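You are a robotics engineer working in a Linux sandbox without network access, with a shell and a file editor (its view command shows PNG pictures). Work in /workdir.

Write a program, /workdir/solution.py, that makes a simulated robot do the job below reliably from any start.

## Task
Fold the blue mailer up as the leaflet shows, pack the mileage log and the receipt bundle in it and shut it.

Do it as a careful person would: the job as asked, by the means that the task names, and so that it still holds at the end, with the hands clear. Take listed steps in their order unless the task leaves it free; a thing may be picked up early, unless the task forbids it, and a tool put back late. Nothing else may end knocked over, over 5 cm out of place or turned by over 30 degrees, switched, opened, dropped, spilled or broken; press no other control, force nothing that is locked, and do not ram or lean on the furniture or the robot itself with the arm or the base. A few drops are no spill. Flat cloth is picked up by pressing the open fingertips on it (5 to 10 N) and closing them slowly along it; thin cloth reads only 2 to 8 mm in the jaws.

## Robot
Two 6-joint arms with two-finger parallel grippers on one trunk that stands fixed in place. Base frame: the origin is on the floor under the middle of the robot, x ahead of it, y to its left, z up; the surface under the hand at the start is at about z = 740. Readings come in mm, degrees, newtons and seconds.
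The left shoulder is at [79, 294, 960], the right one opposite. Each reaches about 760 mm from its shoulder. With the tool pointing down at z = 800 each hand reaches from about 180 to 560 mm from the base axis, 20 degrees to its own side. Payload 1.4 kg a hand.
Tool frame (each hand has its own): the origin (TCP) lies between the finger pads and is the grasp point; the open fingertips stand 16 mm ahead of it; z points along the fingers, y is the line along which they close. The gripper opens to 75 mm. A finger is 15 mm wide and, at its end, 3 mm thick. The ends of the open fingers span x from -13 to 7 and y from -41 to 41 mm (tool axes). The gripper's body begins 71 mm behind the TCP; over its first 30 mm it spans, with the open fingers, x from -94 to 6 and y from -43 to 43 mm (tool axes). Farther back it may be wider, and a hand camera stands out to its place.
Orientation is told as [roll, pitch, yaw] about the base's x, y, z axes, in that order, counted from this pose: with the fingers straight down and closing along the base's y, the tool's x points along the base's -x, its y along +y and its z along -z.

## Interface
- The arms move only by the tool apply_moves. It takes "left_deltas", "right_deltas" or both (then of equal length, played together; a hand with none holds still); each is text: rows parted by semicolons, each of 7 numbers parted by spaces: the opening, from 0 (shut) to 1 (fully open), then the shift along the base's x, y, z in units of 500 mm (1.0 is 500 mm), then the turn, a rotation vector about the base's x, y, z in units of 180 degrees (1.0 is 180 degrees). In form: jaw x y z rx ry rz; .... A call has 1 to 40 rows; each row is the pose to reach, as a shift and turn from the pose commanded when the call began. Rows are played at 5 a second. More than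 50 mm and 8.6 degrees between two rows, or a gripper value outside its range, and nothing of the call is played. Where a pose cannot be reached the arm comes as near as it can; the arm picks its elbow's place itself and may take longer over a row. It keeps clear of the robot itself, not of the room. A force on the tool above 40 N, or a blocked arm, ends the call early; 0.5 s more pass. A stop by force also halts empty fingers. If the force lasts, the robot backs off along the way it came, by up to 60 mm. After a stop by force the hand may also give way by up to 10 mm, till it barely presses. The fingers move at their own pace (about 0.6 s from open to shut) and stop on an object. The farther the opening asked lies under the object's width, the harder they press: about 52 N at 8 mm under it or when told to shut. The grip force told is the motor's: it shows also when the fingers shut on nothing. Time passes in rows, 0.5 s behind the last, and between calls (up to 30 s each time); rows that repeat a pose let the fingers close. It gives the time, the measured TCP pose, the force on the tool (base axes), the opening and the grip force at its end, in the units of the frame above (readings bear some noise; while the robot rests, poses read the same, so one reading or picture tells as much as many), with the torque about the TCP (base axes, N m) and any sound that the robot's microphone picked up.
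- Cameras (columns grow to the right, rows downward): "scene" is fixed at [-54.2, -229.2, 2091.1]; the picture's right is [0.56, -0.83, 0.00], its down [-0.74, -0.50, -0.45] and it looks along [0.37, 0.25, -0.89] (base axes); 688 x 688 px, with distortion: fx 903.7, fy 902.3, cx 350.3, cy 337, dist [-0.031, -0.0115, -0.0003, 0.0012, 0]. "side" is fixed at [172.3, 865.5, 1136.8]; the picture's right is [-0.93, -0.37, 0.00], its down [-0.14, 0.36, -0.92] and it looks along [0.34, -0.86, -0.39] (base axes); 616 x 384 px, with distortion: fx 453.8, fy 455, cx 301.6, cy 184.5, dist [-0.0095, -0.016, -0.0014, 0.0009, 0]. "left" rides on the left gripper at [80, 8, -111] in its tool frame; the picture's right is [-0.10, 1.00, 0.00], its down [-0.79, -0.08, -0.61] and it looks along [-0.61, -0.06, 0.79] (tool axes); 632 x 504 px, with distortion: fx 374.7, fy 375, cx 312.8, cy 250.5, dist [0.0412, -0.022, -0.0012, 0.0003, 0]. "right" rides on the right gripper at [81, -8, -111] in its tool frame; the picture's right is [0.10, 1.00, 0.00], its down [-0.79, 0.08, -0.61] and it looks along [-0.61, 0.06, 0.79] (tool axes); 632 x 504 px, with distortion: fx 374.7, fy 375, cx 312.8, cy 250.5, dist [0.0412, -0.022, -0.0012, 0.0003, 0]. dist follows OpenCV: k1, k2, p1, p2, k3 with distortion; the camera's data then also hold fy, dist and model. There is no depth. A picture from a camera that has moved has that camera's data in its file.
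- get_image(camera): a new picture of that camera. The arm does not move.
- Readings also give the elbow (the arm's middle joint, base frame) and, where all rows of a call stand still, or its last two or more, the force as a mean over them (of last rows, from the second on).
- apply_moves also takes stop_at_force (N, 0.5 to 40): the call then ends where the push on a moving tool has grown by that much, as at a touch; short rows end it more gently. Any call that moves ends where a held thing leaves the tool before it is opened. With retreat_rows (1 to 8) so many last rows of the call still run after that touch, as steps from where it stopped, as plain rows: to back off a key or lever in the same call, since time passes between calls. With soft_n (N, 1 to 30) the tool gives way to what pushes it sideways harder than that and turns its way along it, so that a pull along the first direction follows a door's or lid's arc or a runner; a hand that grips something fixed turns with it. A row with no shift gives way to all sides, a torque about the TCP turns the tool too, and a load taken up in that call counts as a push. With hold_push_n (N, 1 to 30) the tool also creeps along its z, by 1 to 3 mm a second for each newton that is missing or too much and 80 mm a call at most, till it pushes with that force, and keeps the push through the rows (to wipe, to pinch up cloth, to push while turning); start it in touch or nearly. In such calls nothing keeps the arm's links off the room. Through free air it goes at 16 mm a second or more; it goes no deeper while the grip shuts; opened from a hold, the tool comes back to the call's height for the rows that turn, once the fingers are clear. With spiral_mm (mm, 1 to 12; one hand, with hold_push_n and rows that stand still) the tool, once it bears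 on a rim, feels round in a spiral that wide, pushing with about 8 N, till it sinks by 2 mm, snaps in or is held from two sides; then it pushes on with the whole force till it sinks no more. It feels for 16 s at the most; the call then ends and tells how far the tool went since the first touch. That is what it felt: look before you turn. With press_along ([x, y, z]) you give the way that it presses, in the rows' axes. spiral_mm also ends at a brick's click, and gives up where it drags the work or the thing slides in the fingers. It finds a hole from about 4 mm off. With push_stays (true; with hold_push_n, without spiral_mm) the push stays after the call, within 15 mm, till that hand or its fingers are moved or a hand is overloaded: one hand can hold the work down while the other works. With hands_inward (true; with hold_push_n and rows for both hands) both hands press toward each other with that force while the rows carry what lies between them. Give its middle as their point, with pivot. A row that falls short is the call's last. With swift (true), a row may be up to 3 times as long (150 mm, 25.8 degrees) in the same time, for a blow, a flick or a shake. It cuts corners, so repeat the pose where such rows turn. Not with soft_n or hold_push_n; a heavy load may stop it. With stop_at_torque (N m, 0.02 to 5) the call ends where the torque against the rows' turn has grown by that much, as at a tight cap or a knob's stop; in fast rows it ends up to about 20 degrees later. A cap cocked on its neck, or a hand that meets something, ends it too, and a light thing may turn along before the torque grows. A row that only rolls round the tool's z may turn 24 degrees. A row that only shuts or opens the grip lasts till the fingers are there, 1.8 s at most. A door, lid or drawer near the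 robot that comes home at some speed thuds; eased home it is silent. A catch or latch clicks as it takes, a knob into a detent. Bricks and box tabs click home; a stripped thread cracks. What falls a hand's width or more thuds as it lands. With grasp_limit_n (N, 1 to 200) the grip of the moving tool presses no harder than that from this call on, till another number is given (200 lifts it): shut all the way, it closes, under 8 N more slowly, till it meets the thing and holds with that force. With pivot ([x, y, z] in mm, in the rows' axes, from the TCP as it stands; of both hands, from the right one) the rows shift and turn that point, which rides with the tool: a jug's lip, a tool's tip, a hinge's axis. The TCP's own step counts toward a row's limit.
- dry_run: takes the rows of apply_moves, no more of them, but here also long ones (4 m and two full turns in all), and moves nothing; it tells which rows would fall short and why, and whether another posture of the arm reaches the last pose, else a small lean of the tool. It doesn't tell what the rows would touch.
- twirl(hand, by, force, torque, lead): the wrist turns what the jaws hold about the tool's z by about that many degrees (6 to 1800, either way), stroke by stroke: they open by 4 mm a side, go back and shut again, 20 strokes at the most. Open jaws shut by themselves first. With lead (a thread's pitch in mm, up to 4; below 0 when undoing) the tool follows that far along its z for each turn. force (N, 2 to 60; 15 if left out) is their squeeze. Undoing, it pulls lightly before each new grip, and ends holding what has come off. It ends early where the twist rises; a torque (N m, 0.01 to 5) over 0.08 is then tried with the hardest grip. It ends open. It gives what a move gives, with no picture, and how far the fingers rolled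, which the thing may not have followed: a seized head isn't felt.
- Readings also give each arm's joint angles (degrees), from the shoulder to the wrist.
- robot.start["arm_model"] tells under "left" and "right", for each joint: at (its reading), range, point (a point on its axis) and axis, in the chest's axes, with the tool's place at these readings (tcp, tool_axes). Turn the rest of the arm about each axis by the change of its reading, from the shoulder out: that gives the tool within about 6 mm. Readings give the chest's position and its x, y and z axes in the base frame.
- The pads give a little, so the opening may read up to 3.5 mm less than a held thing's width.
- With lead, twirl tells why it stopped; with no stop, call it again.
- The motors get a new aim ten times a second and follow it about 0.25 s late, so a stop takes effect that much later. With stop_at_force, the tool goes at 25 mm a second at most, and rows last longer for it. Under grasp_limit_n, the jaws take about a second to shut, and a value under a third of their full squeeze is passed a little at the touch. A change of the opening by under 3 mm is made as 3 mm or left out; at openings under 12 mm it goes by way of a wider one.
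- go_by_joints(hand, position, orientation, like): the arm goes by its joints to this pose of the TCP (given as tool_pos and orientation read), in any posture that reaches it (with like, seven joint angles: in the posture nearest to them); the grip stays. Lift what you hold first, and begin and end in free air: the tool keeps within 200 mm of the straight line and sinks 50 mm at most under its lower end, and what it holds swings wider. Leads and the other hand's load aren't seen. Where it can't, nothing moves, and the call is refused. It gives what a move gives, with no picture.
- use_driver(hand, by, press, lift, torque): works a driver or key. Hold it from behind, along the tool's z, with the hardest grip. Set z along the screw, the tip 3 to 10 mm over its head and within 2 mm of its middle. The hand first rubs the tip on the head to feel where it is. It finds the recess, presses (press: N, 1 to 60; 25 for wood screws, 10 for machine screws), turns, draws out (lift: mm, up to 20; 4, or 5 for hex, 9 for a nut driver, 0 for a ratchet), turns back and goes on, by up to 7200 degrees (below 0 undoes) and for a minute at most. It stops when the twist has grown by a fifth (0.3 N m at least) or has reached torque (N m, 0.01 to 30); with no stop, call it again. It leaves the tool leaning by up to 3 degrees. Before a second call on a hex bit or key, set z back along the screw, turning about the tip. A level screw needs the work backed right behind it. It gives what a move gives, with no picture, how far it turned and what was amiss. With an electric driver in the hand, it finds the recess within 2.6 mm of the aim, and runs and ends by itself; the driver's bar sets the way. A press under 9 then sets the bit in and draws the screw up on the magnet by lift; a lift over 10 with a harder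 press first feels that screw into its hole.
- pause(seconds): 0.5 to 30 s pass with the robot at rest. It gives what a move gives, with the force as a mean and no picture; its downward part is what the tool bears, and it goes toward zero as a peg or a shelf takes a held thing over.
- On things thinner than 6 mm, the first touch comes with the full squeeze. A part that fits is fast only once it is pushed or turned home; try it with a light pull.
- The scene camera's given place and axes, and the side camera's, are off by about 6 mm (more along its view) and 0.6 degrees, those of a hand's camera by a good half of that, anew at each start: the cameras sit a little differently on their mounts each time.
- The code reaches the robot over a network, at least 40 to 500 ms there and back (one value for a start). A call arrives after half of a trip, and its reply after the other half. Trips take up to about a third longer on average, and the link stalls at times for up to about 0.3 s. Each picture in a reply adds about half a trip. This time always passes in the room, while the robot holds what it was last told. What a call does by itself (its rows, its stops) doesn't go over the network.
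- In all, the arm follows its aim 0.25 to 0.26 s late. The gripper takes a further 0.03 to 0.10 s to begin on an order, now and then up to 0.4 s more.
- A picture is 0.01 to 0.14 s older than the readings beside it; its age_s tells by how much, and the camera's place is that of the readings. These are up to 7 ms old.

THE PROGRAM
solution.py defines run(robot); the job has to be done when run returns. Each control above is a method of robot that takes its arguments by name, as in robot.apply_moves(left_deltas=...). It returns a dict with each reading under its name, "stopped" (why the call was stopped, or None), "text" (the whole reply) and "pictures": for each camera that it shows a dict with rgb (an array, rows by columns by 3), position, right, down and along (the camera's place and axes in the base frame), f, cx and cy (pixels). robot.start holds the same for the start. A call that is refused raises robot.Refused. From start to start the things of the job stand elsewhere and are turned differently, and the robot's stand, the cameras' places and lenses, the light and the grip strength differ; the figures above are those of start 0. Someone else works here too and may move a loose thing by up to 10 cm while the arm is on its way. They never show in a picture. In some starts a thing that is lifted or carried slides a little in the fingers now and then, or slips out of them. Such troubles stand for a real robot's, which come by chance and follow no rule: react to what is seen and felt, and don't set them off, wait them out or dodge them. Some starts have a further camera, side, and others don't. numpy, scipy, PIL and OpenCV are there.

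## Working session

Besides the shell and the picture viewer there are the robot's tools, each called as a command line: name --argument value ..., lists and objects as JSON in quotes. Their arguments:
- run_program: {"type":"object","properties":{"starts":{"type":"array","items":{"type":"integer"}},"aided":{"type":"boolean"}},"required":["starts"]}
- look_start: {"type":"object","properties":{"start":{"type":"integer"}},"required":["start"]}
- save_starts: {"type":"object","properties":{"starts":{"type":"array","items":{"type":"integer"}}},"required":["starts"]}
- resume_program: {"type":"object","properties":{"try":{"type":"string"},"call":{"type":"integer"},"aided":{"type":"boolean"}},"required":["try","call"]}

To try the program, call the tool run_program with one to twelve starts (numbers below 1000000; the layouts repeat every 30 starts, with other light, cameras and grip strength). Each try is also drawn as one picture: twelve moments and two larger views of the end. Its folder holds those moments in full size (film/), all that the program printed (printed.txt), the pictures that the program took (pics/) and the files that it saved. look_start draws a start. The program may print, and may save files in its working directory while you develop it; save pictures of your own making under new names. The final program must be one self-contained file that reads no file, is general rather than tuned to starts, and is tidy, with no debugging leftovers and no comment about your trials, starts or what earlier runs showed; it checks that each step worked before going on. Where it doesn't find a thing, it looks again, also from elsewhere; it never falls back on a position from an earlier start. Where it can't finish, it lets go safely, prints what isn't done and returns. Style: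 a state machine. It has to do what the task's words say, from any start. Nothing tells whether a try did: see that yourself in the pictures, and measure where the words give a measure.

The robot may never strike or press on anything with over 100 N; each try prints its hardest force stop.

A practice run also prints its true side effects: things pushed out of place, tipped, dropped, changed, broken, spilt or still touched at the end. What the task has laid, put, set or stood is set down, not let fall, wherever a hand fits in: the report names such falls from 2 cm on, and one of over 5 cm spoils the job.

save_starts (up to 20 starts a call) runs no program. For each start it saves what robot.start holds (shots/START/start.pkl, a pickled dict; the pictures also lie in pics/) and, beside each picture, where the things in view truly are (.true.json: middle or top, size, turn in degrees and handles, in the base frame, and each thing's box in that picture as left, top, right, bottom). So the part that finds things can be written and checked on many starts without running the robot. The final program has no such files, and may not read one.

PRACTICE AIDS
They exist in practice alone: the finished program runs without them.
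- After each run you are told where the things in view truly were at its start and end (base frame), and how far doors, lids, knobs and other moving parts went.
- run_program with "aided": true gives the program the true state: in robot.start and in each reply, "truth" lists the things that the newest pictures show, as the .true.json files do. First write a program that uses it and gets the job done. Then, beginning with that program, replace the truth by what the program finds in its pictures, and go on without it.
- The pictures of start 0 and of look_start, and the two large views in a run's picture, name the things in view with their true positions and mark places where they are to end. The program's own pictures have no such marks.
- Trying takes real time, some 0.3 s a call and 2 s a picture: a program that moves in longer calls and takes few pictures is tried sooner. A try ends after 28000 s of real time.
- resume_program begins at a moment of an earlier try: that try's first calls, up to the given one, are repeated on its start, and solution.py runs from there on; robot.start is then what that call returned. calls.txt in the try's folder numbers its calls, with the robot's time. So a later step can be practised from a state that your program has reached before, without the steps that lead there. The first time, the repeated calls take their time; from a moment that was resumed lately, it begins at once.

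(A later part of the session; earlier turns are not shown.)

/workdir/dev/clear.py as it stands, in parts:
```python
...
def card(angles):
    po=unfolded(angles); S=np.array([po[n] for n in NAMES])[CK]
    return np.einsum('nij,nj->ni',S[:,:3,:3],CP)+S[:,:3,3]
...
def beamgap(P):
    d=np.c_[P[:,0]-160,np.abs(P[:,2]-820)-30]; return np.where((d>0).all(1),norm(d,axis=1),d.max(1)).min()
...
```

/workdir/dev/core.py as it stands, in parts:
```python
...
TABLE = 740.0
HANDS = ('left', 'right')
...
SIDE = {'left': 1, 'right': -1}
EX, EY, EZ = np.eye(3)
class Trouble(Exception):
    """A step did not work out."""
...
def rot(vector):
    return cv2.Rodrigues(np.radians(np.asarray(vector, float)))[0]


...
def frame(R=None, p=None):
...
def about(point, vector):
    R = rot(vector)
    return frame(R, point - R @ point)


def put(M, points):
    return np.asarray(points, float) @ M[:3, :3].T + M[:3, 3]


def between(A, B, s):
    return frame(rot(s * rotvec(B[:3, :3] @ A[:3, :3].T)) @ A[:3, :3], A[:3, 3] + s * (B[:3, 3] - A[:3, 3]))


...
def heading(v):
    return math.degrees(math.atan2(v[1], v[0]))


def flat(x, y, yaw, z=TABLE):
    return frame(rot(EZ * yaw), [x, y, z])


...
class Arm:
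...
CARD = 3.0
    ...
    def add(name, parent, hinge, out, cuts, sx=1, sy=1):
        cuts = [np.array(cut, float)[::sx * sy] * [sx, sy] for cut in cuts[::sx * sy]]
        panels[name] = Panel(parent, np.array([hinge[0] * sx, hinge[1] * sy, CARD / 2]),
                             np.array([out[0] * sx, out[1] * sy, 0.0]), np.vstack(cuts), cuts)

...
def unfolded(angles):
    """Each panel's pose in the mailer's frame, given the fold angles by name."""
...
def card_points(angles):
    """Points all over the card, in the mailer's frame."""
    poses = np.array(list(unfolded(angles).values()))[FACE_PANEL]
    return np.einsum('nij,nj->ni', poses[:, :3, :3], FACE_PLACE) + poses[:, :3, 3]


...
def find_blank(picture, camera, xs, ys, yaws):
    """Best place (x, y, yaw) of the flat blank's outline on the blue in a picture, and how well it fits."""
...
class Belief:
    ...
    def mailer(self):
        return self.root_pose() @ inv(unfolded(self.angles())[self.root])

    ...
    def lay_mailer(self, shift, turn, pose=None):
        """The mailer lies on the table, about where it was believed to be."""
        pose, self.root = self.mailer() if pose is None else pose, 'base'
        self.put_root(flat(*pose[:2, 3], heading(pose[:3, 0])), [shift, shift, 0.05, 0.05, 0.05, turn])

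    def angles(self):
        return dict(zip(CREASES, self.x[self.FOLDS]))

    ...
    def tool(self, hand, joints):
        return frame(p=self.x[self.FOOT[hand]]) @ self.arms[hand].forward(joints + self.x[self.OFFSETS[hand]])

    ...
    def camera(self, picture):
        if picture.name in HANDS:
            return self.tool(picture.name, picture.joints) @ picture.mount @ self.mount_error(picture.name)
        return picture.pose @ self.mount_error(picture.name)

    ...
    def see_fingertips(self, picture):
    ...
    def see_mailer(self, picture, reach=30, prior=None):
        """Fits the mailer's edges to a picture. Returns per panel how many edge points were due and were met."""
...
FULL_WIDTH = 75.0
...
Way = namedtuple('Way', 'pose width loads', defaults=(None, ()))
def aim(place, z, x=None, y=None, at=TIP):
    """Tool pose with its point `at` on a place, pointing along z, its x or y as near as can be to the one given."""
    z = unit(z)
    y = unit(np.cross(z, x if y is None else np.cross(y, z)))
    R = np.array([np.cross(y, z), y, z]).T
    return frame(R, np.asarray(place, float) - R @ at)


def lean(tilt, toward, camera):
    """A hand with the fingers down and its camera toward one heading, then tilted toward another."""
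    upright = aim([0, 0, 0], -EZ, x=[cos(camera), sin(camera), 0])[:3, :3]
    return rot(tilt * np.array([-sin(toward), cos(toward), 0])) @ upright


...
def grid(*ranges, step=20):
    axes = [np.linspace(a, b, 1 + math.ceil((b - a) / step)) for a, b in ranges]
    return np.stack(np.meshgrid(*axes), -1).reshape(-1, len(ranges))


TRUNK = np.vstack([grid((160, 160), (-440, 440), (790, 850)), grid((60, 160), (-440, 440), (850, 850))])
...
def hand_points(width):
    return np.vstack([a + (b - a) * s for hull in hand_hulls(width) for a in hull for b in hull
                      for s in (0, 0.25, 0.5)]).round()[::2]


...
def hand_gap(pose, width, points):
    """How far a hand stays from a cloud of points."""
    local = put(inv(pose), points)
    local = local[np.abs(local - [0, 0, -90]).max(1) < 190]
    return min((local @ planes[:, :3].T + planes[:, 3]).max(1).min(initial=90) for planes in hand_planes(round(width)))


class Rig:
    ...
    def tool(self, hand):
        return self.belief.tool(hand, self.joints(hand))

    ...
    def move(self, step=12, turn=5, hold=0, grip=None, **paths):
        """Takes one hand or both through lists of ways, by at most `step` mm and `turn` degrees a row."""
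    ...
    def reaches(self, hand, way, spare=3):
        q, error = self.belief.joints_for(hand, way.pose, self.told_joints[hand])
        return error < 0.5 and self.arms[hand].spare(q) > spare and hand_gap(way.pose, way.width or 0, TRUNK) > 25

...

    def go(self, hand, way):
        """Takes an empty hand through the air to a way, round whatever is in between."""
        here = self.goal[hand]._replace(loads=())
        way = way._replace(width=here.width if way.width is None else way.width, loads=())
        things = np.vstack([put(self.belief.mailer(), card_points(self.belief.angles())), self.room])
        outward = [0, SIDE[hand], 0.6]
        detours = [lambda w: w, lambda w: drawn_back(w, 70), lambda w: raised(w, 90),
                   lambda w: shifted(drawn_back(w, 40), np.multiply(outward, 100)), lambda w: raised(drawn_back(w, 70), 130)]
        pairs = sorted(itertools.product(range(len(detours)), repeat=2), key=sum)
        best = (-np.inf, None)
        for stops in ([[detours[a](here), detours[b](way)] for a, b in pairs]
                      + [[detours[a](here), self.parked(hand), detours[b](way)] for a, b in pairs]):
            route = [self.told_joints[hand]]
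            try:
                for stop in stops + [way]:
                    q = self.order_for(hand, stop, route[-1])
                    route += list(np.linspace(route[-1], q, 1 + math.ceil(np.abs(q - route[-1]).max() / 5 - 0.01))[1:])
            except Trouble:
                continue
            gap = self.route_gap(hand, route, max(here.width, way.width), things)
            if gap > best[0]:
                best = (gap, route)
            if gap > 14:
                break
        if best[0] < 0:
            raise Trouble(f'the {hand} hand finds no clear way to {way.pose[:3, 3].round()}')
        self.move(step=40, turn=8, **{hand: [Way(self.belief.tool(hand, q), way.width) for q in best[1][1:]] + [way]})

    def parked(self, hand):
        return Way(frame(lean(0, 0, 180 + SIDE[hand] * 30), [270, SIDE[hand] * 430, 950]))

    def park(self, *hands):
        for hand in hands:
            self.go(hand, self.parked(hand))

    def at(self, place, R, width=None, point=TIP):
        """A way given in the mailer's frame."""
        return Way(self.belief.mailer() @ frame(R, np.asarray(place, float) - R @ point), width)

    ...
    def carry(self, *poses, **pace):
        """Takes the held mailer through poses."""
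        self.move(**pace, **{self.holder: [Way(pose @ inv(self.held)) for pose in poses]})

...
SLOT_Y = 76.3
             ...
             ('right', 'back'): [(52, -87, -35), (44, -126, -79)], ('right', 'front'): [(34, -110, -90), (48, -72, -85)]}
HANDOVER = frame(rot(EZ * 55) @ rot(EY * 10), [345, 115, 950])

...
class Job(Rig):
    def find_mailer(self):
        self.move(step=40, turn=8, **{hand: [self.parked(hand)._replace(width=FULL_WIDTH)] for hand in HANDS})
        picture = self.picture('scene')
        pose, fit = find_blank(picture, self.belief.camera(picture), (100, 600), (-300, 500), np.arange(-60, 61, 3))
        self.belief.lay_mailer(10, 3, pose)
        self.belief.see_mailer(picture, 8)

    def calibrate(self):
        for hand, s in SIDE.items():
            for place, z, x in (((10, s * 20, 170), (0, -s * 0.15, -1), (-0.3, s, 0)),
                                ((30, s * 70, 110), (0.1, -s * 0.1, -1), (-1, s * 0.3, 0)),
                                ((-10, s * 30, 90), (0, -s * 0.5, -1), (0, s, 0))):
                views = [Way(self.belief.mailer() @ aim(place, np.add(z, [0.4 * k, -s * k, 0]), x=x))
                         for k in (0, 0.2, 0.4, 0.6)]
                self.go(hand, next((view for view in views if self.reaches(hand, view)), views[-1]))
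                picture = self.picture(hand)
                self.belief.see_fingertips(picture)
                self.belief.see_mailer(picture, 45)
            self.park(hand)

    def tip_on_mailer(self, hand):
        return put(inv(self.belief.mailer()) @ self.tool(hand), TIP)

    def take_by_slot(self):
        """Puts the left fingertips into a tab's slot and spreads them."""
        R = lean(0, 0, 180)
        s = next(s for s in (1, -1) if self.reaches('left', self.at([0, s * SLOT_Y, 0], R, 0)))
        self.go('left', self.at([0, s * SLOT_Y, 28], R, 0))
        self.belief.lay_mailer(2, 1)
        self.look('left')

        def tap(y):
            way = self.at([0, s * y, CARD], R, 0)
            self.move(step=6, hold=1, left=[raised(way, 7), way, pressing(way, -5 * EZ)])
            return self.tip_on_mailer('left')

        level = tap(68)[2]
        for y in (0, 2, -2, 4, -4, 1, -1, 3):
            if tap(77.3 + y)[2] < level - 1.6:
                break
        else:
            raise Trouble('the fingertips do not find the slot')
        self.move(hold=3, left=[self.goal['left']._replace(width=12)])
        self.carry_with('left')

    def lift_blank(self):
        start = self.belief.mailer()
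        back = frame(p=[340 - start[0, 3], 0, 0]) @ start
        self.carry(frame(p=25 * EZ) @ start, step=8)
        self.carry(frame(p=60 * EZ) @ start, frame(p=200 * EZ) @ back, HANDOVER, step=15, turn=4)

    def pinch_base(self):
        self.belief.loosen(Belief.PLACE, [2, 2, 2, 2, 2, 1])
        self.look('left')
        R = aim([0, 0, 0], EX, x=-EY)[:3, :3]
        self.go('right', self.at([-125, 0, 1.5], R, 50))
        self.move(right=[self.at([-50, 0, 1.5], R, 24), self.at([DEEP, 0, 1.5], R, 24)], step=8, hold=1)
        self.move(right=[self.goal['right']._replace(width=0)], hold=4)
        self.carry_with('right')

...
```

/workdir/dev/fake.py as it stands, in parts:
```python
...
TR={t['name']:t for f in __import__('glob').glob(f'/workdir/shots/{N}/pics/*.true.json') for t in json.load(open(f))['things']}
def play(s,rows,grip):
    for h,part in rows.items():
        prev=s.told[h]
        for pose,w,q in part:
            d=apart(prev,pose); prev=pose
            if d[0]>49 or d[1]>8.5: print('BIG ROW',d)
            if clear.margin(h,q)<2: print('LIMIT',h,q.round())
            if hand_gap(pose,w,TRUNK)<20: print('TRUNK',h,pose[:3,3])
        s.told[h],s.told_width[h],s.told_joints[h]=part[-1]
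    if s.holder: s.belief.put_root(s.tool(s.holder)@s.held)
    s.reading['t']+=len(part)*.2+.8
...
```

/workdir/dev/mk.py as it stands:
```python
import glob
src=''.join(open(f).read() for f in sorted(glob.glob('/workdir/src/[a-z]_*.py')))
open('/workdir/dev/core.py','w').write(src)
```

View /workdir/pics/v.png

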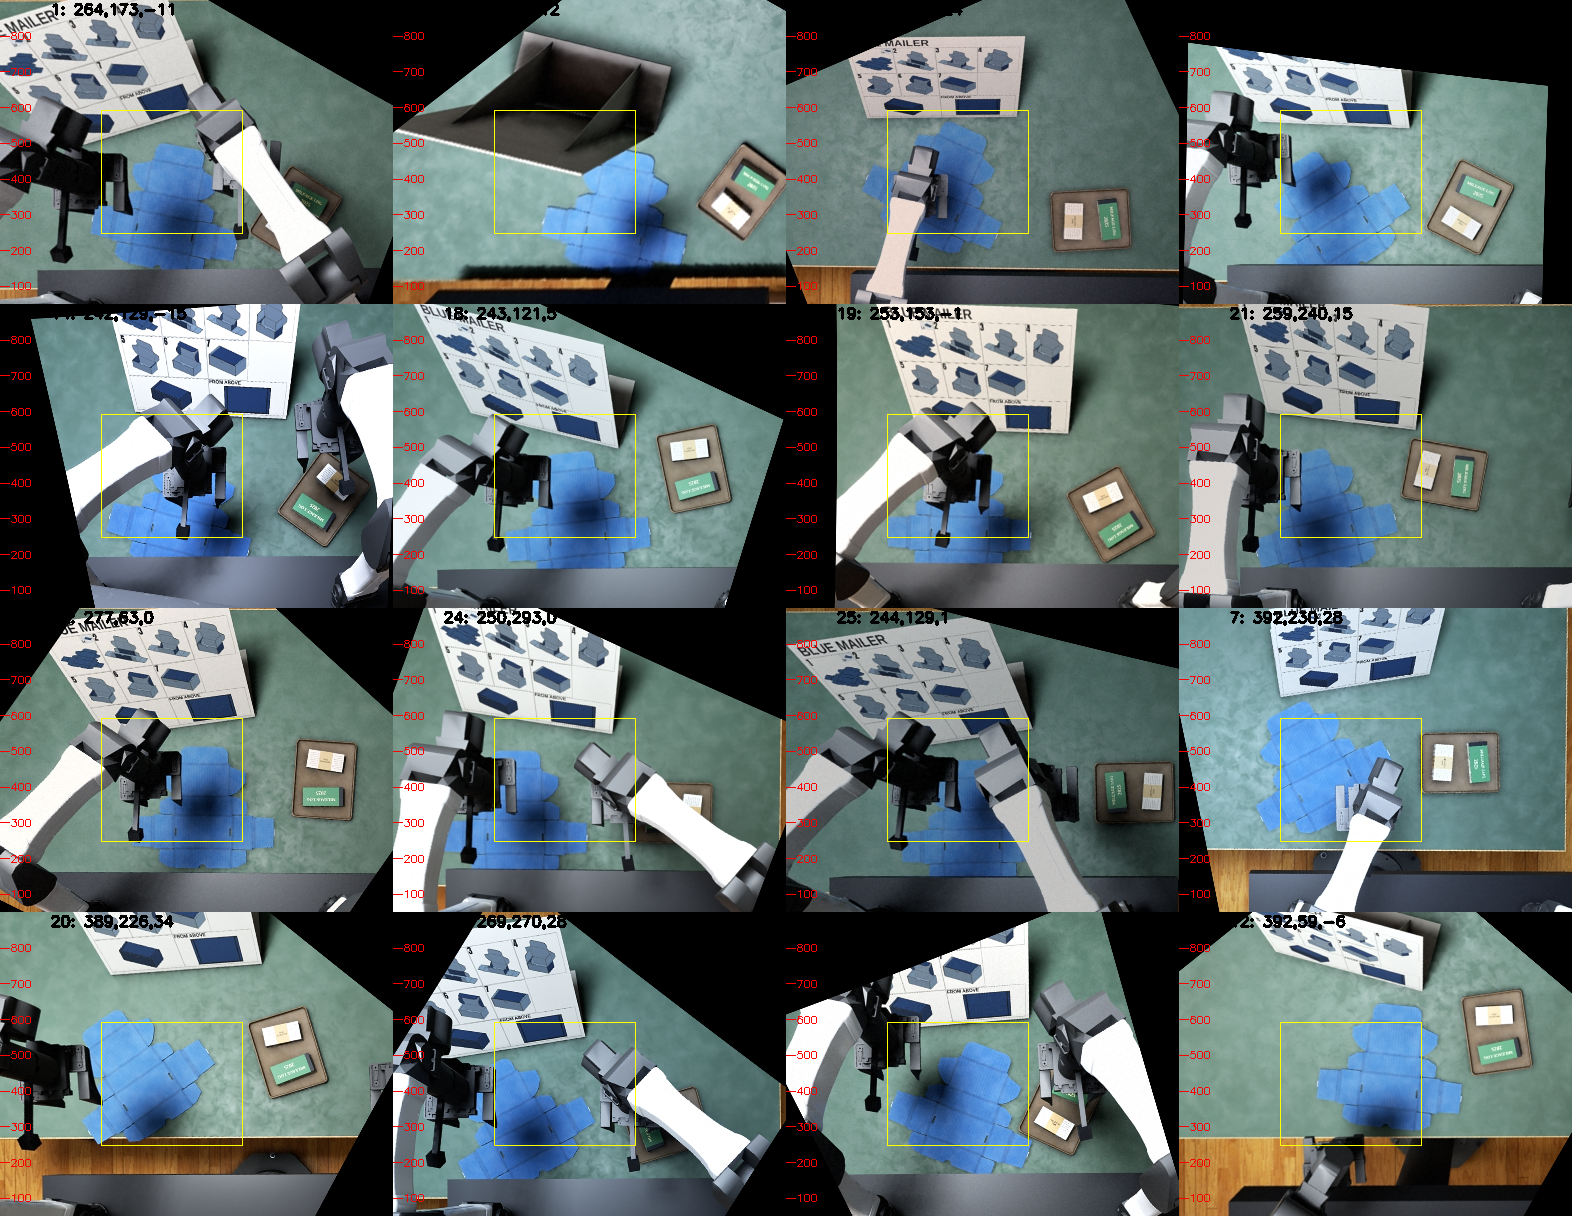

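```bash
cd /workdir; python3 - <<'E'
p='src/e_steps.py'; s=open(p).read()
a=s.index("    def find_mailer"); b=s.index("    def tip_on_mailer")
s=s[:a]+'''    def find_mailer(self):
        self.move(step=40, turn=8, **{hand: [self.parked(hand)._replace(width=FULL_WIDTH)] for hand in HANDS})
        picture = self.picture('scene')
        pose, fit = find_blank(picture, self.belief.camera(picture), (100, 600), (-300, 500), np.arange(-60, 61, 3))
        self.belief.lay_mailer(10, 3, pose)
        self.belief.see_mailer(picture, 8)
        behind = grid((-40, 560), (0, 280))
        self.room = np.c_[self.card()[:, 0].max() + 10 + 0.65 * behind[:, 1], behind + [0, TABLE]]

    def calibrate(self):
        base = self.belief.mailer()
        over = flat(np.clip(base[0, 3], 300, 360), base[1, 3], heading(base[:3, 0]) / 2)
        for hand, s in SIDE.items():
            for place, z, x in (((10, s * 20, 170), (0, -s * 0.15, -1), (-0.3, s, 0)),
                                ((30, s * 70, 110), (0.1, -s * 0.1, -1), (-1, s * 0.3, 0)),
                                ((-10, s * 30, 90), (0, -s * 0.5, -1), (0, s, 0))):
                self.go_any(hand, [Way(over @ aim(np.add(place, [0, s * 60 * k, 0]), np.add(z, [0.4 * k, -s * k, 0]), x=x))
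                                   for k in (0, 0.2, 0.4, 0.6, 0.8)])
                picture = self.picture(hand)
                self.belief.see_fingertips(picture)
                self.belief.see_mailer(picture, 45)
            self.park(hand)

'''+s[b:]
s=s.replace('''        R = lean(0, 0, 180)
        s = next(s for s in (1, -1) if self.reaches('left', self.at([0, s * SLOT_Y, 0], R, 0)))
        self.go('left', self.at([0, s * SLOT_Y, 28], R, 0))
''','''        R = lean(15, 0, 180)
        self.go('left', self.at([0, SLOT_Y, 28], R, 0))
''').replace("way = self.at([0, s * y, CARD], R, 0)","way = self.at([-1, y, CARD + 1.3], R, 0)")
a=s.index("    def lift_blank"); b=s.index("    def pinch_base")
s=s[:a]+'''    def lift_blank(self):
        """Draws the blank out from under the trunk with its far end raised, clear of the leaflet."""
        start, near = self.belief.mailer(), self.card()[:, 0].min()
        out = max(0, 190 - near)

        def tipped(angle, ahead, height):
            return frame(p=[ahead, 0, height]) @ about([near, 0, TABLE], -angle * EY) @ start

        self.carry(tipped(0, 0, 6), tipped(3, 0, 16), tipped(10, out, 20), step=8)
        self.carry(tipped(10, out, 60), tipped(5, 215 - near, 150), HANDOVER, step=15, turn=4)

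'''+s[b:]
s=s.replace("HANDOVER = frame(rot(EZ * 55) @ rot(EY * 10), [345, 115, 950])","HANDOVER = frame(rot(EZ * 55) @ rot(EY * 5), [345, 115, 950])")
open(p,'w').write(s)
p='src/d_rig.py'; s=open(p).read()
s=s.replace("things = np.vstack([put(self.belief.mailer(), card_points(self.belief.angles())), self.room])","things = np.vstack([self.card(), self.room])")
s=s.replace('''    def parked(self, hand):''','''    def go_any(self, hand, ways):
        """Goes to the first of the ways that can be reached."""
        for way in ways:
            if self.reaches(hand, way) and self.route(hand, way):
                return self.go(hand, way)
        raise Trouble(f'the {hand} hand finds no clear way to {ways[0].pose[:3, 3].round()}')

    def parked(self, hand):''')
s=s.replace('''    def go(self, hand, way):
        """Takes an empty hand through the air to a way, round whatever is in between."""
''','''    def card(self):
        return put(self.belief.mailer(), card_points(self.belief.angles()))

    def route(self, hand, way):
        """Ways through the air that take an empty hand there, round whatever is in between."""
''')
s=s.replace('''        if best[0] < 0:
            raise Trouble(f'the {hand} hand finds no clear way to {way.pose[:3, 3].round()}')
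        self.move(step=40, turn=8, **{hand: [Way(self.belief.tool(hand, q), way.width) for q in best[1][1:]] + [way]})
''','''        return [Way(self.belief.tool(hand, q), way.width) for q in best[1][1:]] + [way] if best[0] > 0 else []

    def go(self, hand, way):
        route = self.route(hand, way)
        if not route:
            raise Trouble(f'the {hand} hand finds no clear way to {way.pose[:3, 3].round()}')
        self.move(step=40, turn=8, **{hand: route})
''')
open(p,'w').write(s)
p='dev/fake.py'; s=open(p).read()
s=s.replace("""        s.told[h],s.told_width[h],s.told_joints[h]=part[-1]
""","""            X=put(pose,hand_points(round(w)))
            if h==s.holder:
                C=put(pose@s.held@inv(unfolded(s.belief.angles())[s.belief.root]),card_points(s.belief.angles())); X=np.vstack([X,C])
                if clear.beamgap(C)<14: print('CARD-BEAM',STEP(),round(clear.beamgap(C)))
            X=X[X[:,1]>-40]
            if len(X) and len(s.room):
                d=(s.room[:,0].min()+.65*(X[:,2]-TABLE)-X[:,0]).min()*.84
                if d<5: print('LEAFLET',STEP(),h,round(d/5)*5)
        s.told[h],s.told_width[h],s.told_joints[h]=part[-1]
""").replace("def play(s,rows,grip):","""import inspect
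def STEP(): return [f.function for f in inspect.stack(0) if f.filename.endswith('core.py')][-1]
def play(s,rows,grip):""").replace("print('TRUNK',h,pose[:3,3])","print('TRUNK',STEP(),h)").replace("print('LIMIT',h,q.round())","print('LIMIT',STEP(),h)")
open(p,'w').write(s)
E
cd dev; python3 mk.py; cat > allfake.sh <<'E'
#!/bin/bash
one(){ echo "$1: $(python3 fake.py $1 2>&1 | grep -v '^  \|^Traceback\|^cpu' | uniq | tail -${T:-4} | cut -c1-130 | tr '\n' '|')"; }
export -f one; echo ${@:-$(seq 0 29)} | tr ' ' '\n' | xargs -P2 -I{} bash -c 'one {}' | sort -n
E
chmod +x allfake.sh; ./allfake.sh
```

```text
0: 
1: 
2: 
3: 
4: 
5: 
6: 
7: 
8: LEAFLET lift_blank left 5|
9: 
10: LEAFLET lift_blank left -15|LEAFLET lift_blank left -5|LEAFLET lift_blank left 0|LEAFLET fold_front_wall right 0|
11: 
12: LEAFLET lift_blank left 5|
13: 
14: LEAFLET lift_blank left 5|
15: 
16: 
17: 
18: 
19: 
20: 
21: 
22: 
23: TRUNK take_by_slot left|
24: 
25: 
26: 
27: LEAFLET lift_blank left 5|
28: 
29: 
```

```bash
cd /workdir; python3 - <<'E'
p='src/e_steps.py'; s=open(p).read()
s=s.replace('''        R = lean(15, 0, 180)
''','''        leans = [lean(tilt, 0, 180) for tilt in (10, 13, 16, 19, 22)]
        R = next((R for R in leans if hand_gap(self.at([0, SLOT_Y, -5], R).pose, 0, TRUNK) > 25), leans[-1])
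''')
s=s.replace('''        out = max(0, 190 - near)
''','''        out = max(0, 188 - near)
        tilt = 9 + out / 9
''').replace("tipped(3, 0, 16), tipped(10, out, 20), step=8)","tipped(tilt / 2, out / 4, 16), tipped(tilt, out, 20), step=8)").replace("tipped(10, out, 60), tipped(5, 215 - near, 150)","tipped(tilt, out, 60), tipped(5, 205 - near, 150)")
open(p,'w').write(s)
E
cd dev; python3 mk.py; ./allfake.sh | grep -v ': $'
```

```text
10: TRUNK take_by_slot left|LEAFLET fold_front_wall right 0|
```

run_program --starts '[25,7,10,27]' --aided true

```text
start 25: the program ran to its end; ended at 188 s after 71 calls; force stops 0; side effects: records box front is still touched; picture: runs/057_start25/film.png
truly, at the start (base frame, mm): blue mailer middle [244.0, 129.0, 741.0], turned -89.0 degrees; mileage log middle [391.0, -274.0, 752.0], turned 5.0 degrees; blue mailer inside top [248.0, 129.0, 743.0], turned -89.0 degrees; receipt bundle middle [393.0, -374.0, 752.0], turned -4.0 degrees; blue mailer back wall middle [318.0, 130.0, 741.0], turned to -0.0 degrees (shut 90.0, open 0.0); blue mailer lid middle [391.0, 131.0, 741.0], turned to -0.0 degrees (shut 90.0, open 0.0); blue mailer right back ear middle [318.0, 30.0, 741.0], turned to 0.0 degrees (shut 90.0, open 0.0); blue mailer right lid wing middle [392.0, 40.0, 741.0], turned to 0.0 degrees (shut 90.0, open 0.0); blue mailer right outer wall middle [246.0, 18.0, 741.0], turned to -0.0 degrees (shut 90.0, open 0.0); blue mailer left back ear middle [315.0, 230.0, 741.0], turned to 0.0 degrees (shut 90.0, open 0.0); blue mailer left lid wing middle [389.0, 223.0, 741.0], turned to 0.0 degrees (shut 90.0, open 0.0); blue mailer tuck flap middle [459.0, 133.0, 741.0], turned to -0.0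 degrees (shut 90.0, open 0.0); blue mailer right wall top middle [247.0, -13.0, 741.0], turned to -0.0 degrees (shut 90.0, open 0.0); blue mailer front wall middle [170.0, 127.0, 741.0], turned to 0.0 degrees (shut 90.0, open 0.0); blue mailer left outer wall middle [242.0, 240.0, 741.0], turned to -0.0 degrees (shut 90.0, open 0.0); blue mailer right inner wall middle [247.0, -43.0, 741.0], turned to -0.0 degrees (shut 90.0, open 0.0)
truly, at the end (base frame, mm): blue mailer middle [359.0, 159.0, 742.0], turned -91.0 degrees; mileage log middle [391.0, -274.0, 752.0], turned 5.0 degrees; blue mailer inside top [363.0, 159.0, 743.0], turned -91.0 degrees; receipt bundle middle [393.0, -374.0, 752.0], turned -4.0 degrees; blue mailer front wall middle [313.0, 160.0, 769.0], turned to 90.0 degrees (shut 90.0, open 0.0); blue mailer right front ear middle [311.0, 60.0, 767.0], turned to 0.0 degrees (shut 90.0, open 0.0); blue mailer right outer wall middle [357.0, 48.0, 742.0], turned to 0.4 degrees (shut 90.0, open 0.0); blue mailer right wall top middle [357.0, 17.0, 742.0], turned to -0.0 degrees (shut 90.0, open 0.0); blue mailer back wall middle [417.0, 158.0, 767.0], turned to 66.8 degrees (shut 90.0, open 0.0); blue mailer right back ear middle [415.0, 58.0, 765.0], turned to -1.1 degrees (shut 90.0, open 0.0); blue mailer right inner wall middle [356.0, -13.0, 742.0], turned to -0.0 degrees (shut 90.0, open 0.0); blue mailer left front ear middle [314.0, 259.0, 768.0], turned to 0.0 degrees (shut 90.0, open 0.0); blue mailer right lid wing middle [444.0, 66.0, 833.0], turned to 0.0 degrees (shut 90.0, open 0.0); blue mailer lid middle [446.0, 157.0, 833.0], turned to -1.1 degrees (shut 90.0, open 0.0); blue mailer left outer wall middle [361.0, 270.0, 742.0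], turned to 0.9 degrees (shut 90.0, open 0.0); blue mailer left back ear middle [418.0, 258.0, 765.0], turned to -1.1 degrees (shut 90.0, open 0.0)
truly, parts that move: blue mailer back wall turns from 90 (shut) to 0 (open) degrees: -0 at the start, -0.8 to 137.1 on the way, 66.8 at the end; blue mailer lid turns from 90 (shut) to 0 (open) degrees: -0 at the start, -1.1 to 0.2 on the way, -1.1 at the end; blue mailer right back ear turns from 90 (shut) to 0 (open) degrees: 0 at the start, -1.1 to 0 on the way, -1.1 at the end; blue mailer right lid wing turns from 90 (shut) to 0 (open) degrees: 0 at the start, 0 to 0 on the way, 0 at the end; blue mailer right outer wall turns from 90 (shut) to 0 (open) degrees: -0 at the start, -0.4 to 0.4 on the way, 0.4 at the end; blue mailer left back ear turns from 90 (shut) to 0 (open) degrees: 0 at the start, -5 to 0 on the way, -1.1 at the end; blue mailer left lid wing turns from 90 (shut) to 0 (open) degrees: 0 at the start, 0 to 0 on the way, 0 at the end; blue mailer tuck flap turns from 90 (shut) to 0 (open) degrees: -0 at the start, -0 to -0 on the way, -0 at the end

start 7: the program ran to its end; ended at 190 s after 78 calls; force stops 0; side effects: records box front is still touched; picture: runs/057_start7/film.png
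truly, at the start (base frame, mm): blue mailer middle [392.0, 230.0, 741.0], turned -62.0 degrees; mileage log middle [460.0, -196.0, 752.0], turned -175.0 degrees; blue mailer inside top [395.0, 232.0, 743.0], turned -62.0 degrees; receipt bundle middle [458.0, -96.0, 752.0], turned 176.0 degrees; blue mailer front wall middle [327.0, 196.0, 741.0], turned to 0.0 degrees (shut 90.0, open 0.0); blue mailer right front ear middle [375.0, 108.0, 741.0], turned to -0.0 degrees (shut 90.0, open 0.0); blue mailer left front ear middle [281.0, 285.0, 741.0], turned to -0.0 degrees (shut 90.0, open 0.0); blue mailer right outer wall middle [444.0, 132.0, 741.0], turned to -0.0 degrees (shut 90.0, open 0.0); blue mailer left outer wall middle [340.0, 328.0, 741.0], turned to -0.0 degrees (shut 90.0, open 0.0); blue mailer right wall top middle [458.0, 105.0, 741.0], turned to -0.0 degrees (shut 90.0, open 0.0); blue mailer back wall middle [458.0, 265.0, 741.0], turned to -0.0 degrees (shut 90.0, open 0.0); blue mailer left wall top middle [326.0, 356.0, 741.0], turned to -0.0 degrees (shut 90.0, open 0.0); blue mailer right inner wall middle [472.0, 78.0, 741.0], turned to -0.0 degrees (shut 90.0, open 0.0); blue mailer right back ear middle [503.0, 176.0, 741.0], turned to 0.0 degrees (shut 90.0, open 0.0); blue mailer left inner wall middle [312.0, 382.0, 741.0], turned to -0.0 degrees (shut 90.0, open 0.0); blue mailer left back ear middle [409.0, 353.0, 741.0], turned to 0.0 degrees (shut 90.0, open 0.0)
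truly, at the end (base frame, mm): blue mailer middle [344.0, 163.0, 741.0], turned -91.0 degrees; mileage log middle [460.0, -196.0, 752.0], turned -175.0 degrees; blue mailer inside top [348.0, 163.0, 743.0], turned -91.0 degrees; receipt bundle middle [458.0, -96.0, 752.0], turned 176.0 degrees; blue mailer front wall middle [298.0, 164.0, 769.0], turned to 90.4 degrees (shut 90.0, open 0.0); blue mailer right front ear middle [296.0, 64.0, 767.0], turned to 0.0 degrees (shut 90.0, open 0.0); blue mailer right outer wall middle [343.0, 52.0, 742.0], turned to 0.7 degrees (shut 90.0, open 0.0); blue mailer right wall top middle [342.0, 22.0, 742.0], turned to 0.7 degrees (shut 90.0, open 0.0); blue mailer back wall middle [402.0, 163.0, 767.0], turned to 66.2 degrees (shut 90.0, open 0.0); blue mailer right back ear middle [400.0, 63.0, 765.0], turned to -1.1 degrees (shut 90.0, open 0.0); blue mailer right inner wall middle [342.0, -8.0, 743.0], turned to 0.4 degrees (shut 90.0, open 0.0); blue mailer left front ear middle [298.0, 264.0, 767.0], turned to -1.5 degrees (shut 90.0, open 0.0); blue mailer right lid wing middle [430.0, 71.0, 833.0], turned to 0.0 degrees (shut 90.0, open 0.0); blue mailer lid middle [432.0, 162.0, 833.0], turned to -1.1 degrees (shut 90.0, open 0.0); blue mailer left outer wall middle [345.0, 274.0, 742.0], turned to 0.9 degrees (shut 90.0, open 0.0); blue mailer left back ear middle [402.0, 263.0, 765.0], turned to -1.1 degrees (shut 90.0, open 0.0)
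truly, parts that move: blue mailer front wall turns from 90 (shut) to 0 (open) degrees: 0 at the start, 0 to 133.7 on the way, 90.4 at the end; blue mailer right front ear turns from 90 (shut) to 0 (open) degrees: -0 at the start, -0 to -0 on the way, 0 at the end; blue mailer left front ear turns from 90 (shut) to 0 (open) degrees: -0 at the start, -1.8 to -0 on the way, -1.5 at the end; blue mailer right outer wall turns from 90 (shut) to 0 (open) degrees: -0 at the start, -0.3 to 0.7 on the way, 0.7 at the end; blue mailer left outer wall turns from 90 (shut) to 0 (open) degrees: -0 at the start, -2.8 to 1.4 on the way, 0.9 at the end; blue mailer right wall top turns from 90 (shut) to 0 (open) degrees: -0 at the start, -0 to 0.7 on the way, 0.7 at the end; blue mailer back wall turns from 90 (shut) to 0 (open) degrees: -0 at the start, -0.4 to 138.3 on the way, 66.2 at the end; blue mailer left wall top turns from 90 (shut) to 0 (open) degrees: -0 at the start, -1.8 to 0.7 on the way, 0.3 at the end

start 10: the program ran to its end; ended at 180 s after 71 calls; force stops 0; side effects: records box front is still touched; picture: runs/057_start10/film.png
truly, at the start (base frame, mm): blue mailer middle [243.0, 183.0, 741.0], turned -57.0 degrees; mileage log middle [364.0, -192.0, 752.0], turned -113.0 degrees; blue mailer inside top [246.0, 185.0, 743.0], turned -57.0 degrees; receipt bundle middle [274.0, -148.0, 752.0], turned -122.0 degrees; blue mailer lid middle [366.0, 263.0, 741.0], turned to -0.0 degrees (shut 90.0, open 0.0); blue mailer back wall middle [305.0, 223.0, 741.0], turned to -0.0 degrees (shut 90.0, open 0.0); blue mailer tuck flap middle [424.0, 300.0, 741.0], turned to -0.0 degrees (shut 90.0, open 0.0); blue mailer left lid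 wing middle [316.0, 340.0, 741.0], turned to 0.0 degrees (shut 90.0, open 0.0); blue mailer right lid wing middle [416.0, 186.0, 741.0], turned to 0.0 degrees (shut 90.0, open 0.0); blue mailer left back ear middle [249.0, 306.0, 741.0], turned to 0.0 degrees (shut 90.0, open 0.0); blue mailer right back ear middle [358.0, 139.0, 741.0], turned to 0.0 degrees (shut 90.0, open 0.0); blue mailer left outer wall middle [183.0, 276.0, 741.0], turned to -0.0 degrees (shut 90.0, open 0.0); blue mailer right outer wall middle [303.0, 90.0, 741.0], turned to -0.0 degrees (shut 90.0, open 0.0); blue mailer left wall top middle [166.0, 302.0, 741.0], turned to -0.0 degrees (shut 90.0, open 0.0); blue mailer right wall top middle [320.0, 64.0, 741.0], turned to -0.0 degrees (shut 90.0, open 0.0); blue mailer left inner wall middle [150.0, 327.0, 741.0], turned to -0.0 degrees (shut 90.0, open 0.0)
truly, at the end (base frame, mm): blue mailer middle [336.0, 167.0, 742.0], turned -91.0 degrees; mileage log middle [364.0, -192.0, 752.0], turned -113.0 degrees; blue mailer inside top [340.0, 167.0, 743.0], turned -91.0 degrees; receipt bundle middle [274.0, -148.0, 752.0], turned -122.0 degrees; blue mailer front wall middle [290.0, 168.0, 769.0], turned to 90.5 degrees (shut 90.0, open 0.0); blue mailer right front ear middle [288.0, 68.0, 767.0], turned to 0.0 degrees (shut 90.0, open 0.0); blue mailer right outer wall middle [335.0, 56.0, 742.0], turned to 0.2 degrees (shut 90.0, open 0.0); blue mailer right wall top middle [334.0, 25.0, 742.0], turned to -0.0 degrees (shut 90.0, open 0.0); blue mailer back wall middle [394.0, 166.0, 767.0], turned to 65.6 degrees (shut 90.0, open 0.0); blue mailer right back ear middle [392.0, 66.0, 765.0], turned to -1.3 degrees (shut 90.0, open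 0.0); blue mailer right inner wall middle [334.0, -5.0, 742.0], turned to -0.0 degrees (shut 90.0, open 0.0); blue mailer left front ear middle [291.0, 267.0, 768.0], turned to -1.5 degrees (shut 90.0, open 0.0); blue mailer right lid wing middle [423.0, 74.0, 832.0], turned to -0.0 degrees (shut 90.0, open 0.0); blue mailer lid middle [425.0, 166.0, 832.0], turned to -1.1 degrees (shut 90.0, open 0.0); blue mailer left outer wall middle [337.0, 278.0, 743.0], turned to 0.9 degrees (shut 90.0, open 0.0); blue mailer left back ear middle [395.0, 266.0, 766.0], turned to -1.3 degrees (shut 90.0, open 0.0)
truly, parts that move: blue mailer lid turns from 90 (shut) to 0 (open) degrees: -0 at the start, -1.1 to -0 on the way, -1.1 at the end; blue mailer back wall turns from 90 (shut) to 0 (open) degrees: -0 at the start, -0.5 to 138.7 on the way, 65.6 at the end; blue mailer tuck flap turns from 90 (shut) to 0 (open) degrees: -0 at the start, -0 to -0 on the way, -0 at the end; blue mailer left lid wing turns from 90 (shut) to 0 (open) degrees: 0 at the start, 0 to 0 on the way, 0 at the end; blue mailer right lid wing turns from 90 (shut) to 0 (open) degrees: 0 at the start, 0 to 0 on the way, -0 at the end; blue mailer left back ear turns from 90 (shut) to 0 (open) degrees: 0 at the start, -8.2 to 0 on the way, -1.3 at the end; blue mailer right back ear turns from 90 (shut) to 0 (open) degrees: 0 at the start, -1.4 to 0 on the way, -1.3 at the end; blue mailer left outer wall turns from 90 (shut) to 0 (open) degrees: -0 at the start, -3.2 to 1 on the way, 0.9 at the end

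start 27: the program ran to its end; ended at 173 s after 72 calls; force stops 0; side effects: records box front is still touched; picture: runs/057_start27/film.png
truly, at the start (base frame, mm): blue mailer middle [377.0, 93.0, 741.0], turned -98.0 degrees; mileage log middle [536.0, -284.0, 752.0], turned -127.0 degrees; blue mailer inside top [381.0, 93.0, 743.0], turned -98.0 degrees; receipt bundle middle [461.0, -219.0, 752.0], turned -136.0 degrees; blue mailer front wall middle [304.0, 103.0, 741.0], turned to 0.0 degrees (shut 90.0, open 0.0); blue mailer right front ear middle [292.0, 4.0, 741.0], turned to -0.0 degrees (shut 90.0, open 0.0); blue mailer right outer wall middle [362.0, -17.0, 741.0], turned to -0.0 degrees (shut 90.0, open 0.0); blue mailer left front ear middle [319.0, 202.0, 741.0], turned to -0.0 degrees (shut 90.0, open 0.0); blue mailer back wall middle [451.0, 83.0, 741.0], turned to -0.0 degrees (shut 90.0, open 0.0); blue mailer left outer wall middle [392.0, 203.0, 741.0], turned to -0.0 degrees (shut 90.0, open 0.0); blue mailer right wall top middle [358.0, -47.0, 741.0], turned to -0.0 degrees (shut 90.0, open 0.0); blue mailer right back ear middle [436.0, -15.0, 741.0], turned to 0.0 degrees (shut 90.0, open 0.0); blue mailer left wall top middle [396.0, 234.0, 741.0], turned to -0.0 degrees (shut 90.0, open 0.0); blue mailer right inner wall middle [354.0, -77.0, 741.0], turned to -0.0 degrees (shut 90.0, open 0.0); blue mailer left back ear middle [462.0, 183.0, 741.0], turned to 0.0 degrees (shut 90.0, open 0.0); blue mailer left inner wall middle [400.0, 264.0, 741.0], turned to -0.0 degrees (shut 90.0, open 0.0)
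truly, at the end (base frame, mm): blue mailer middle [354.0, 164.0, 741.0], turned -90.0 degrees; mileage log middle [536.0, -284.0, 752.0], turned -127.0 degrees; blue mailer inside top [358.0, 164.0, 743.0], turned -90.0 degrees; receipt bundle middle [461.0, -219.0, 752.0], turned -136.0 degrees; blue mailer front wall middle [308.0, 164.0, 769.0], turned to 90.3 degrees (shut 90.0, open 0.0); blue mailer right front ear middle [307.0, 64.0, 767.0], turned to -0.1 degrees (shut 90.0, open 0.0); blue mailer right outer wall middle [353.0, 53.0, 742.0], turned to 0.1 degrees (shut 90.0, open 0.0); blue mailer right wall top middle [353.0, 22.0, 742.0], turned to -0.0 degrees (shut 90.0, open 0.0); blue mailer back wall middle [412.0, 164.0, 767.0], turned to 65.1 degrees (shut 90.0, open 0.0); blue mailer right back ear middle [411.0, 64.0, 765.0], turned to -1.4 degrees (shut 90.0, open 0.0); blue mailer right inner wall middle [353.0, -8.0, 742.0], turned to -0.0 degrees (shut 90.0, open 0.0); blue mailer left front ear middle [308.0, 264.0, 767.0], turned to -1.0 degrees (shut 90.0, open 0.0); blue mailer right lid wing middle [443.0, 72.0, 832.0], turned to 0.0 degrees (shut 90.0, open 0.0); blue mailer lid middle [443.0, 164.0, 832.0], turned to -1.1 degrees (shut 90.0, open 0.0); blue mailer left outer wall middle [354.0, 275.0, 742.0], turned to 0.9 degrees (shut 90.0, open 0.0); blue mailer left back ear middle [412.0, 264.0, 765.0], turned to -1.4 degrees (shut 90.0, open 0.0)
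truly, parts that move: blue mailer front wall turns from 90 (shut) to 0 (open) degrees: 0 at the start, -0.8 to 134.3 on the way, 90.3 at the end; blue mailer right front ear turns from 90 (shut) to 0 (open) degrees: -0 at the start, -0.1 to -0 on the way, -0.1 at the end; blue mailer right outer wall turns from 90 (shut) to 0 (open) degrees: -0 at the start, -0.2 to 0.1 on the way, 0.1 at the end; blue mailer left front ear turns from 90 (shut) to 0 (open) degrees: -0 at the start, -1 to -0 on the way, -1 at the end; blue mailer back wall turns from 90 (shut) to 0 (open) degrees: -0 at the start, -0.3 to 139 on the way, 65.1 at the end; blue mailer left outer wall turns from 90 (shut) to 0 (open) degrees: -0 at the start, -3.1 to 0.9 on the way, 0.9 at the end; blue mailer right wall top turns from 90 (shut) to 0 (open) degrees: -0 at the start, -0 to -0 on the way, -0 at the end; blue mailer right back ear turns from 90 (shut) to 0 (open) degrees: 0 at the start, -1.4 to 0 on the way, -1.4 at the end
```

```bash
cd /workdir; cat > lg <<'E'
#!/bin/bash
n=$(ls -d /workdir/runs/* | tail -1 | sed 's/.*runs\///; s/_.*//'); n=${1:-$n}
for d in /workdir/runs/${n}_*; do echo $d; grep -v '^CP' $d/log.txt | cut -c1-${W:-210}; done
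E
./lg
```

```text
/workdir/runs/057_start10
[find_mailer] t=2 box [243.0, 183.0, 741.0] 33 tilt 0 
[calibrate] t=40 box [243.0, 183.0, 741.0] 33 tilt 0 
  look 10 left 50/85 at [246.4 179.5 741.5] 33 tilt 0  | TRUE box [243.0, 183.0, 741.0] 33 tilt 0 
[take_by_slot] t=55 box [243.0, 183.0, 741.0] 33 tilt 0 
[lift_blank] t=63 box [343.0, 123.0, 944.0] 55 tilt 5 
  look 13 left 47/54 at [345.6 117.6 946.9] 55 tilt 5  | TRUE box [343.0, 123.0, 944.0] 55 tilt 5 
[pinch_base] t=81 box [343.0, 123.0, 944.0] 55 tilt 6 
[leave_slot] t=84 box [340.0, 127.0, 944.0] 57 tilt 6 
  look 16 scene 0/0 at [ 348.9   64.5 1061. ] 82 tilt 86  | TRUE box [338.0, 72.0, 1061.0] 77 tilt 86 
[fold_back_wall] t=124 box [342.0, 73.0, 1058.0] 82 tilt 51 bw=81 lbe=-1 rbe=-1
  look 18 scene 248/250 at [424.7  38.7 969.4] 46 tilt 45 bw=76 | TRUE box [418.0, 41.0, 968.0] 26 tilt 45 bw=75 lbe=-1 rbe=-1
[fold_front_wall] t=171 box [436.0, 14.0, 1010.0] 33 tilt 49 fw=70 bw=66 l=-1 lfe=-2 lbe=-1 rbe=-1
  look 20 scene 81/229 at [349.1 163.2 741.5] 1 tilt 0 fw=90 bw=75 | TRUE box [336.0, 167.0, 742.0] -1 tilt 0 fw=90 bw=66 l=-1 lfe=-2 lbe=-1 rbe=-1
[set_down] t=179 box [336.0, 167.0, 742.0] -1 tilt 0 fw=90 bw=66 l=-1 lfe=-2 lbe=-1 rbe=-1
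/workdir/runs/057_start25
[find_mailer] t=3 box [244.0, 129.0, 741.0] 1 tilt 0 
[calibrate] t=42 box [244.0, 129.0, 741.0] 1 tilt 0 
  look 10 left 87/87 at [230.7 128.3 741.5] 1 tilt 0  | TRUE box [244.0, 129.0, 741.0] 1 tilt 0 
[take_by_slot] t=59 box [244.0, 128.0, 741.0] 1 tilt 0 
[lift_blank] t=68 box [354.0, 115.0, 946.0] 54 tilt 5 
  look 13 left 44/47 at [344.3 116.1 946.7] 55 tilt 6  | TRUE box [354.0, 115.0, 946.0] 54 tilt 5 
[pinch_base] t=86 box [354.0, 115.0, 947.0] 54 tilt 6 fw=-1
[leave_slot] t=90 box [352.0, 116.0, 942.0] 54 tilt 7 fw=-1
  look 16 scene 0/0 at [ 349.7   64.7 1060. ] 82 tilt 85  | TRUE box [357.0, 59.0, 1060.0] 56 tilt 85 fw=-1
[fold_back_wall] t=130 box [359.0, 60.0, 1063.0] 79 tilt 50 fw=-1 bw=79 lbe=-1 rbe=-1
  look 18 scene 279/291 at [421.2  34.2 976.5] 43 tilt 44 bw=76 | TRUE box [430.0, 30.0, 978.0] 24 tilt 44 fw=-1 bw=74 lbe=-1 rbe=-1
[fold_front_wall] t=178 box [450.0, 9.0, 1012.0] 34 tilt 49 fw=70 bw=67 l=-1 lbe=-1 rbe=-1
  look 20 scene 209/235 at [349.7 160.9 741.5] -0 tilt 0 fw=90 bw=68 | TRUE box [359.0, 159.0, 742.0] -1 tilt 0 fw=90 bw=67 l=-1 lbe=-1 rbe=-1
[set_down] t=186 box [359.0, 159.0, 742.0] -1 tilt 0 fw=90 bw=67 l=-1 lbe=-1 rbe=-1
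/workdir/runs/057_start27
[find_mailer] t=2 box [377.0, 93.0, 741.0] -8 tilt 0 
[calibrate] t=40 box [377.0, 93.0, 741.0] -8 tilt 0 
  look 10 left 98/98 at [368.4  94.2 741.5] -7 tilt 0  | TRUE box [377.0, 93.0, 741.0] -8 tilt 0 
[take_by_slot] t=58 box [376.0, 94.0, 741.0] -8 tilt 0 
[lift_blank] t=66 box [349.0, 114.0, 947.0] 54 tilt 5 
  look 13 left 82/84 at [342.8 115.6 947.9] 55 tilt 5  | TRUE box [349.0, 114.0, 947.0] 54 tilt 5 
[pinch_base] t=82 box [350.0, 115.0, 948.0] 55 tilt 5 
[leave_slot] t=85 box [347.0, 119.0, 946.0] 56 tilt 6 
  look 16 scene 255/262 at [ 348.3   57.  1055.4] 83 tilt 86  | TRUE box [355.0, 58.0, 1059.0] 63 tilt 86 
[fold_back_wall] t=121 box [355.0, 68.0, 1062.0] 81 tilt 50 bw=81 lbe=-1 rbe=-1
  look 18 scene 280/281 at [425.9  39.  974.3] 44 tilt 44 bw=76 | TRUE box [432.0, 38.0, 977.0] 26 tilt 43 bw=75 lbe=-1 rbe=-1
[fold_front_wall] t=165 box [448.0, 12.0, 1014.0] 34 tilt 49 fw=70 bw=65 l=-1 lfe=-1 lbe=-1 rbe=-1
  look 20 scene 108/139 at [346.8 165.3 741.5] 0 tilt 0 fw=91 bw=76 | TRUE box [354.0, 164.0, 741.0] 0 tilt 0 fw=90 bw=65 l=-1 lfe=-1 lbe=-1 rbe=-1
[set_down] t=173 box [354.0, 164.0, 741.0] 0 tilt 0 fw=90 bw=65 l=-1 lfe=-1 lbe=-1 rbe=-1
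/workdir/runs/057_start7
[find_mailer] t=2 box [392.0, 230.0, 741.0] 28 tilt 0 
[calibrate] t=41 box [392.0, 230.0, 741.0] 28 tilt 0 
  look 10 left 88/88 at [391.4 231.6 741.5] 29 tilt 0  | TRUE box [392.0, 230.0, 741.0] 28 tilt 0 
[take_by_slot] t=72 box [392.0, 231.0, 741.0] 28 tilt 0 
[lift_blank] t=79 box [342.0, 120.0, 944.0] 54 tilt 5 
  look 13 left 64/65 at [344.2 119.1 946.7] 55 tilt 5  | TRUE box [342.0, 120.0, 944.0] 54 tilt 5 
[pinch_base] t=96 box [343.0, 119.0, 946.0] 54 tilt 5 
[leave_slot] t=100 box [340.0, 122.0, 947.0] 55 tilt 5 
  look 16 scene 0/0 at [ 349.5   66.  1061.1] 82 tilt 85  | TRUE box [340.0, 67.0, 1060.0] 62 tilt 85 
[fold_back_wall] t=136 box [341.0, 67.0, 1056.0] 79 tilt 51 bw=80 lbe=-1 rbe=-1
  look 18 scene 276/278 at [422.1  39.5 969.9] 45 tilt 45 bw=75 | TRUE box [418.0, 37.0, 970.0] 25 tilt 44 bw=75 lbe=-1 rbe=-1
[fold_front_wall] t=182 box [436.0, 11.0, 1011.0] 33 tilt 49 fw=70 bw=66 l=-1 lfe=-2 lbe=-1 rbe=-1
  look 20 scene 90/215 at [349.1 165.4 741.5] 1 tilt 0 fw=90 bw=75 | TRUE box [344.0, 163.0, 741.0] -1 tilt 0 fw=90 bw=66 l=-1 lfe=-2 lbe=-1 rbe=-1
[set_down] t=189 box [344.0, 163.0, 741.0] -1 tilt 0 fw=90 bw=66 l=-1 lfe=-2 lbe=-1 rbe=-1
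```

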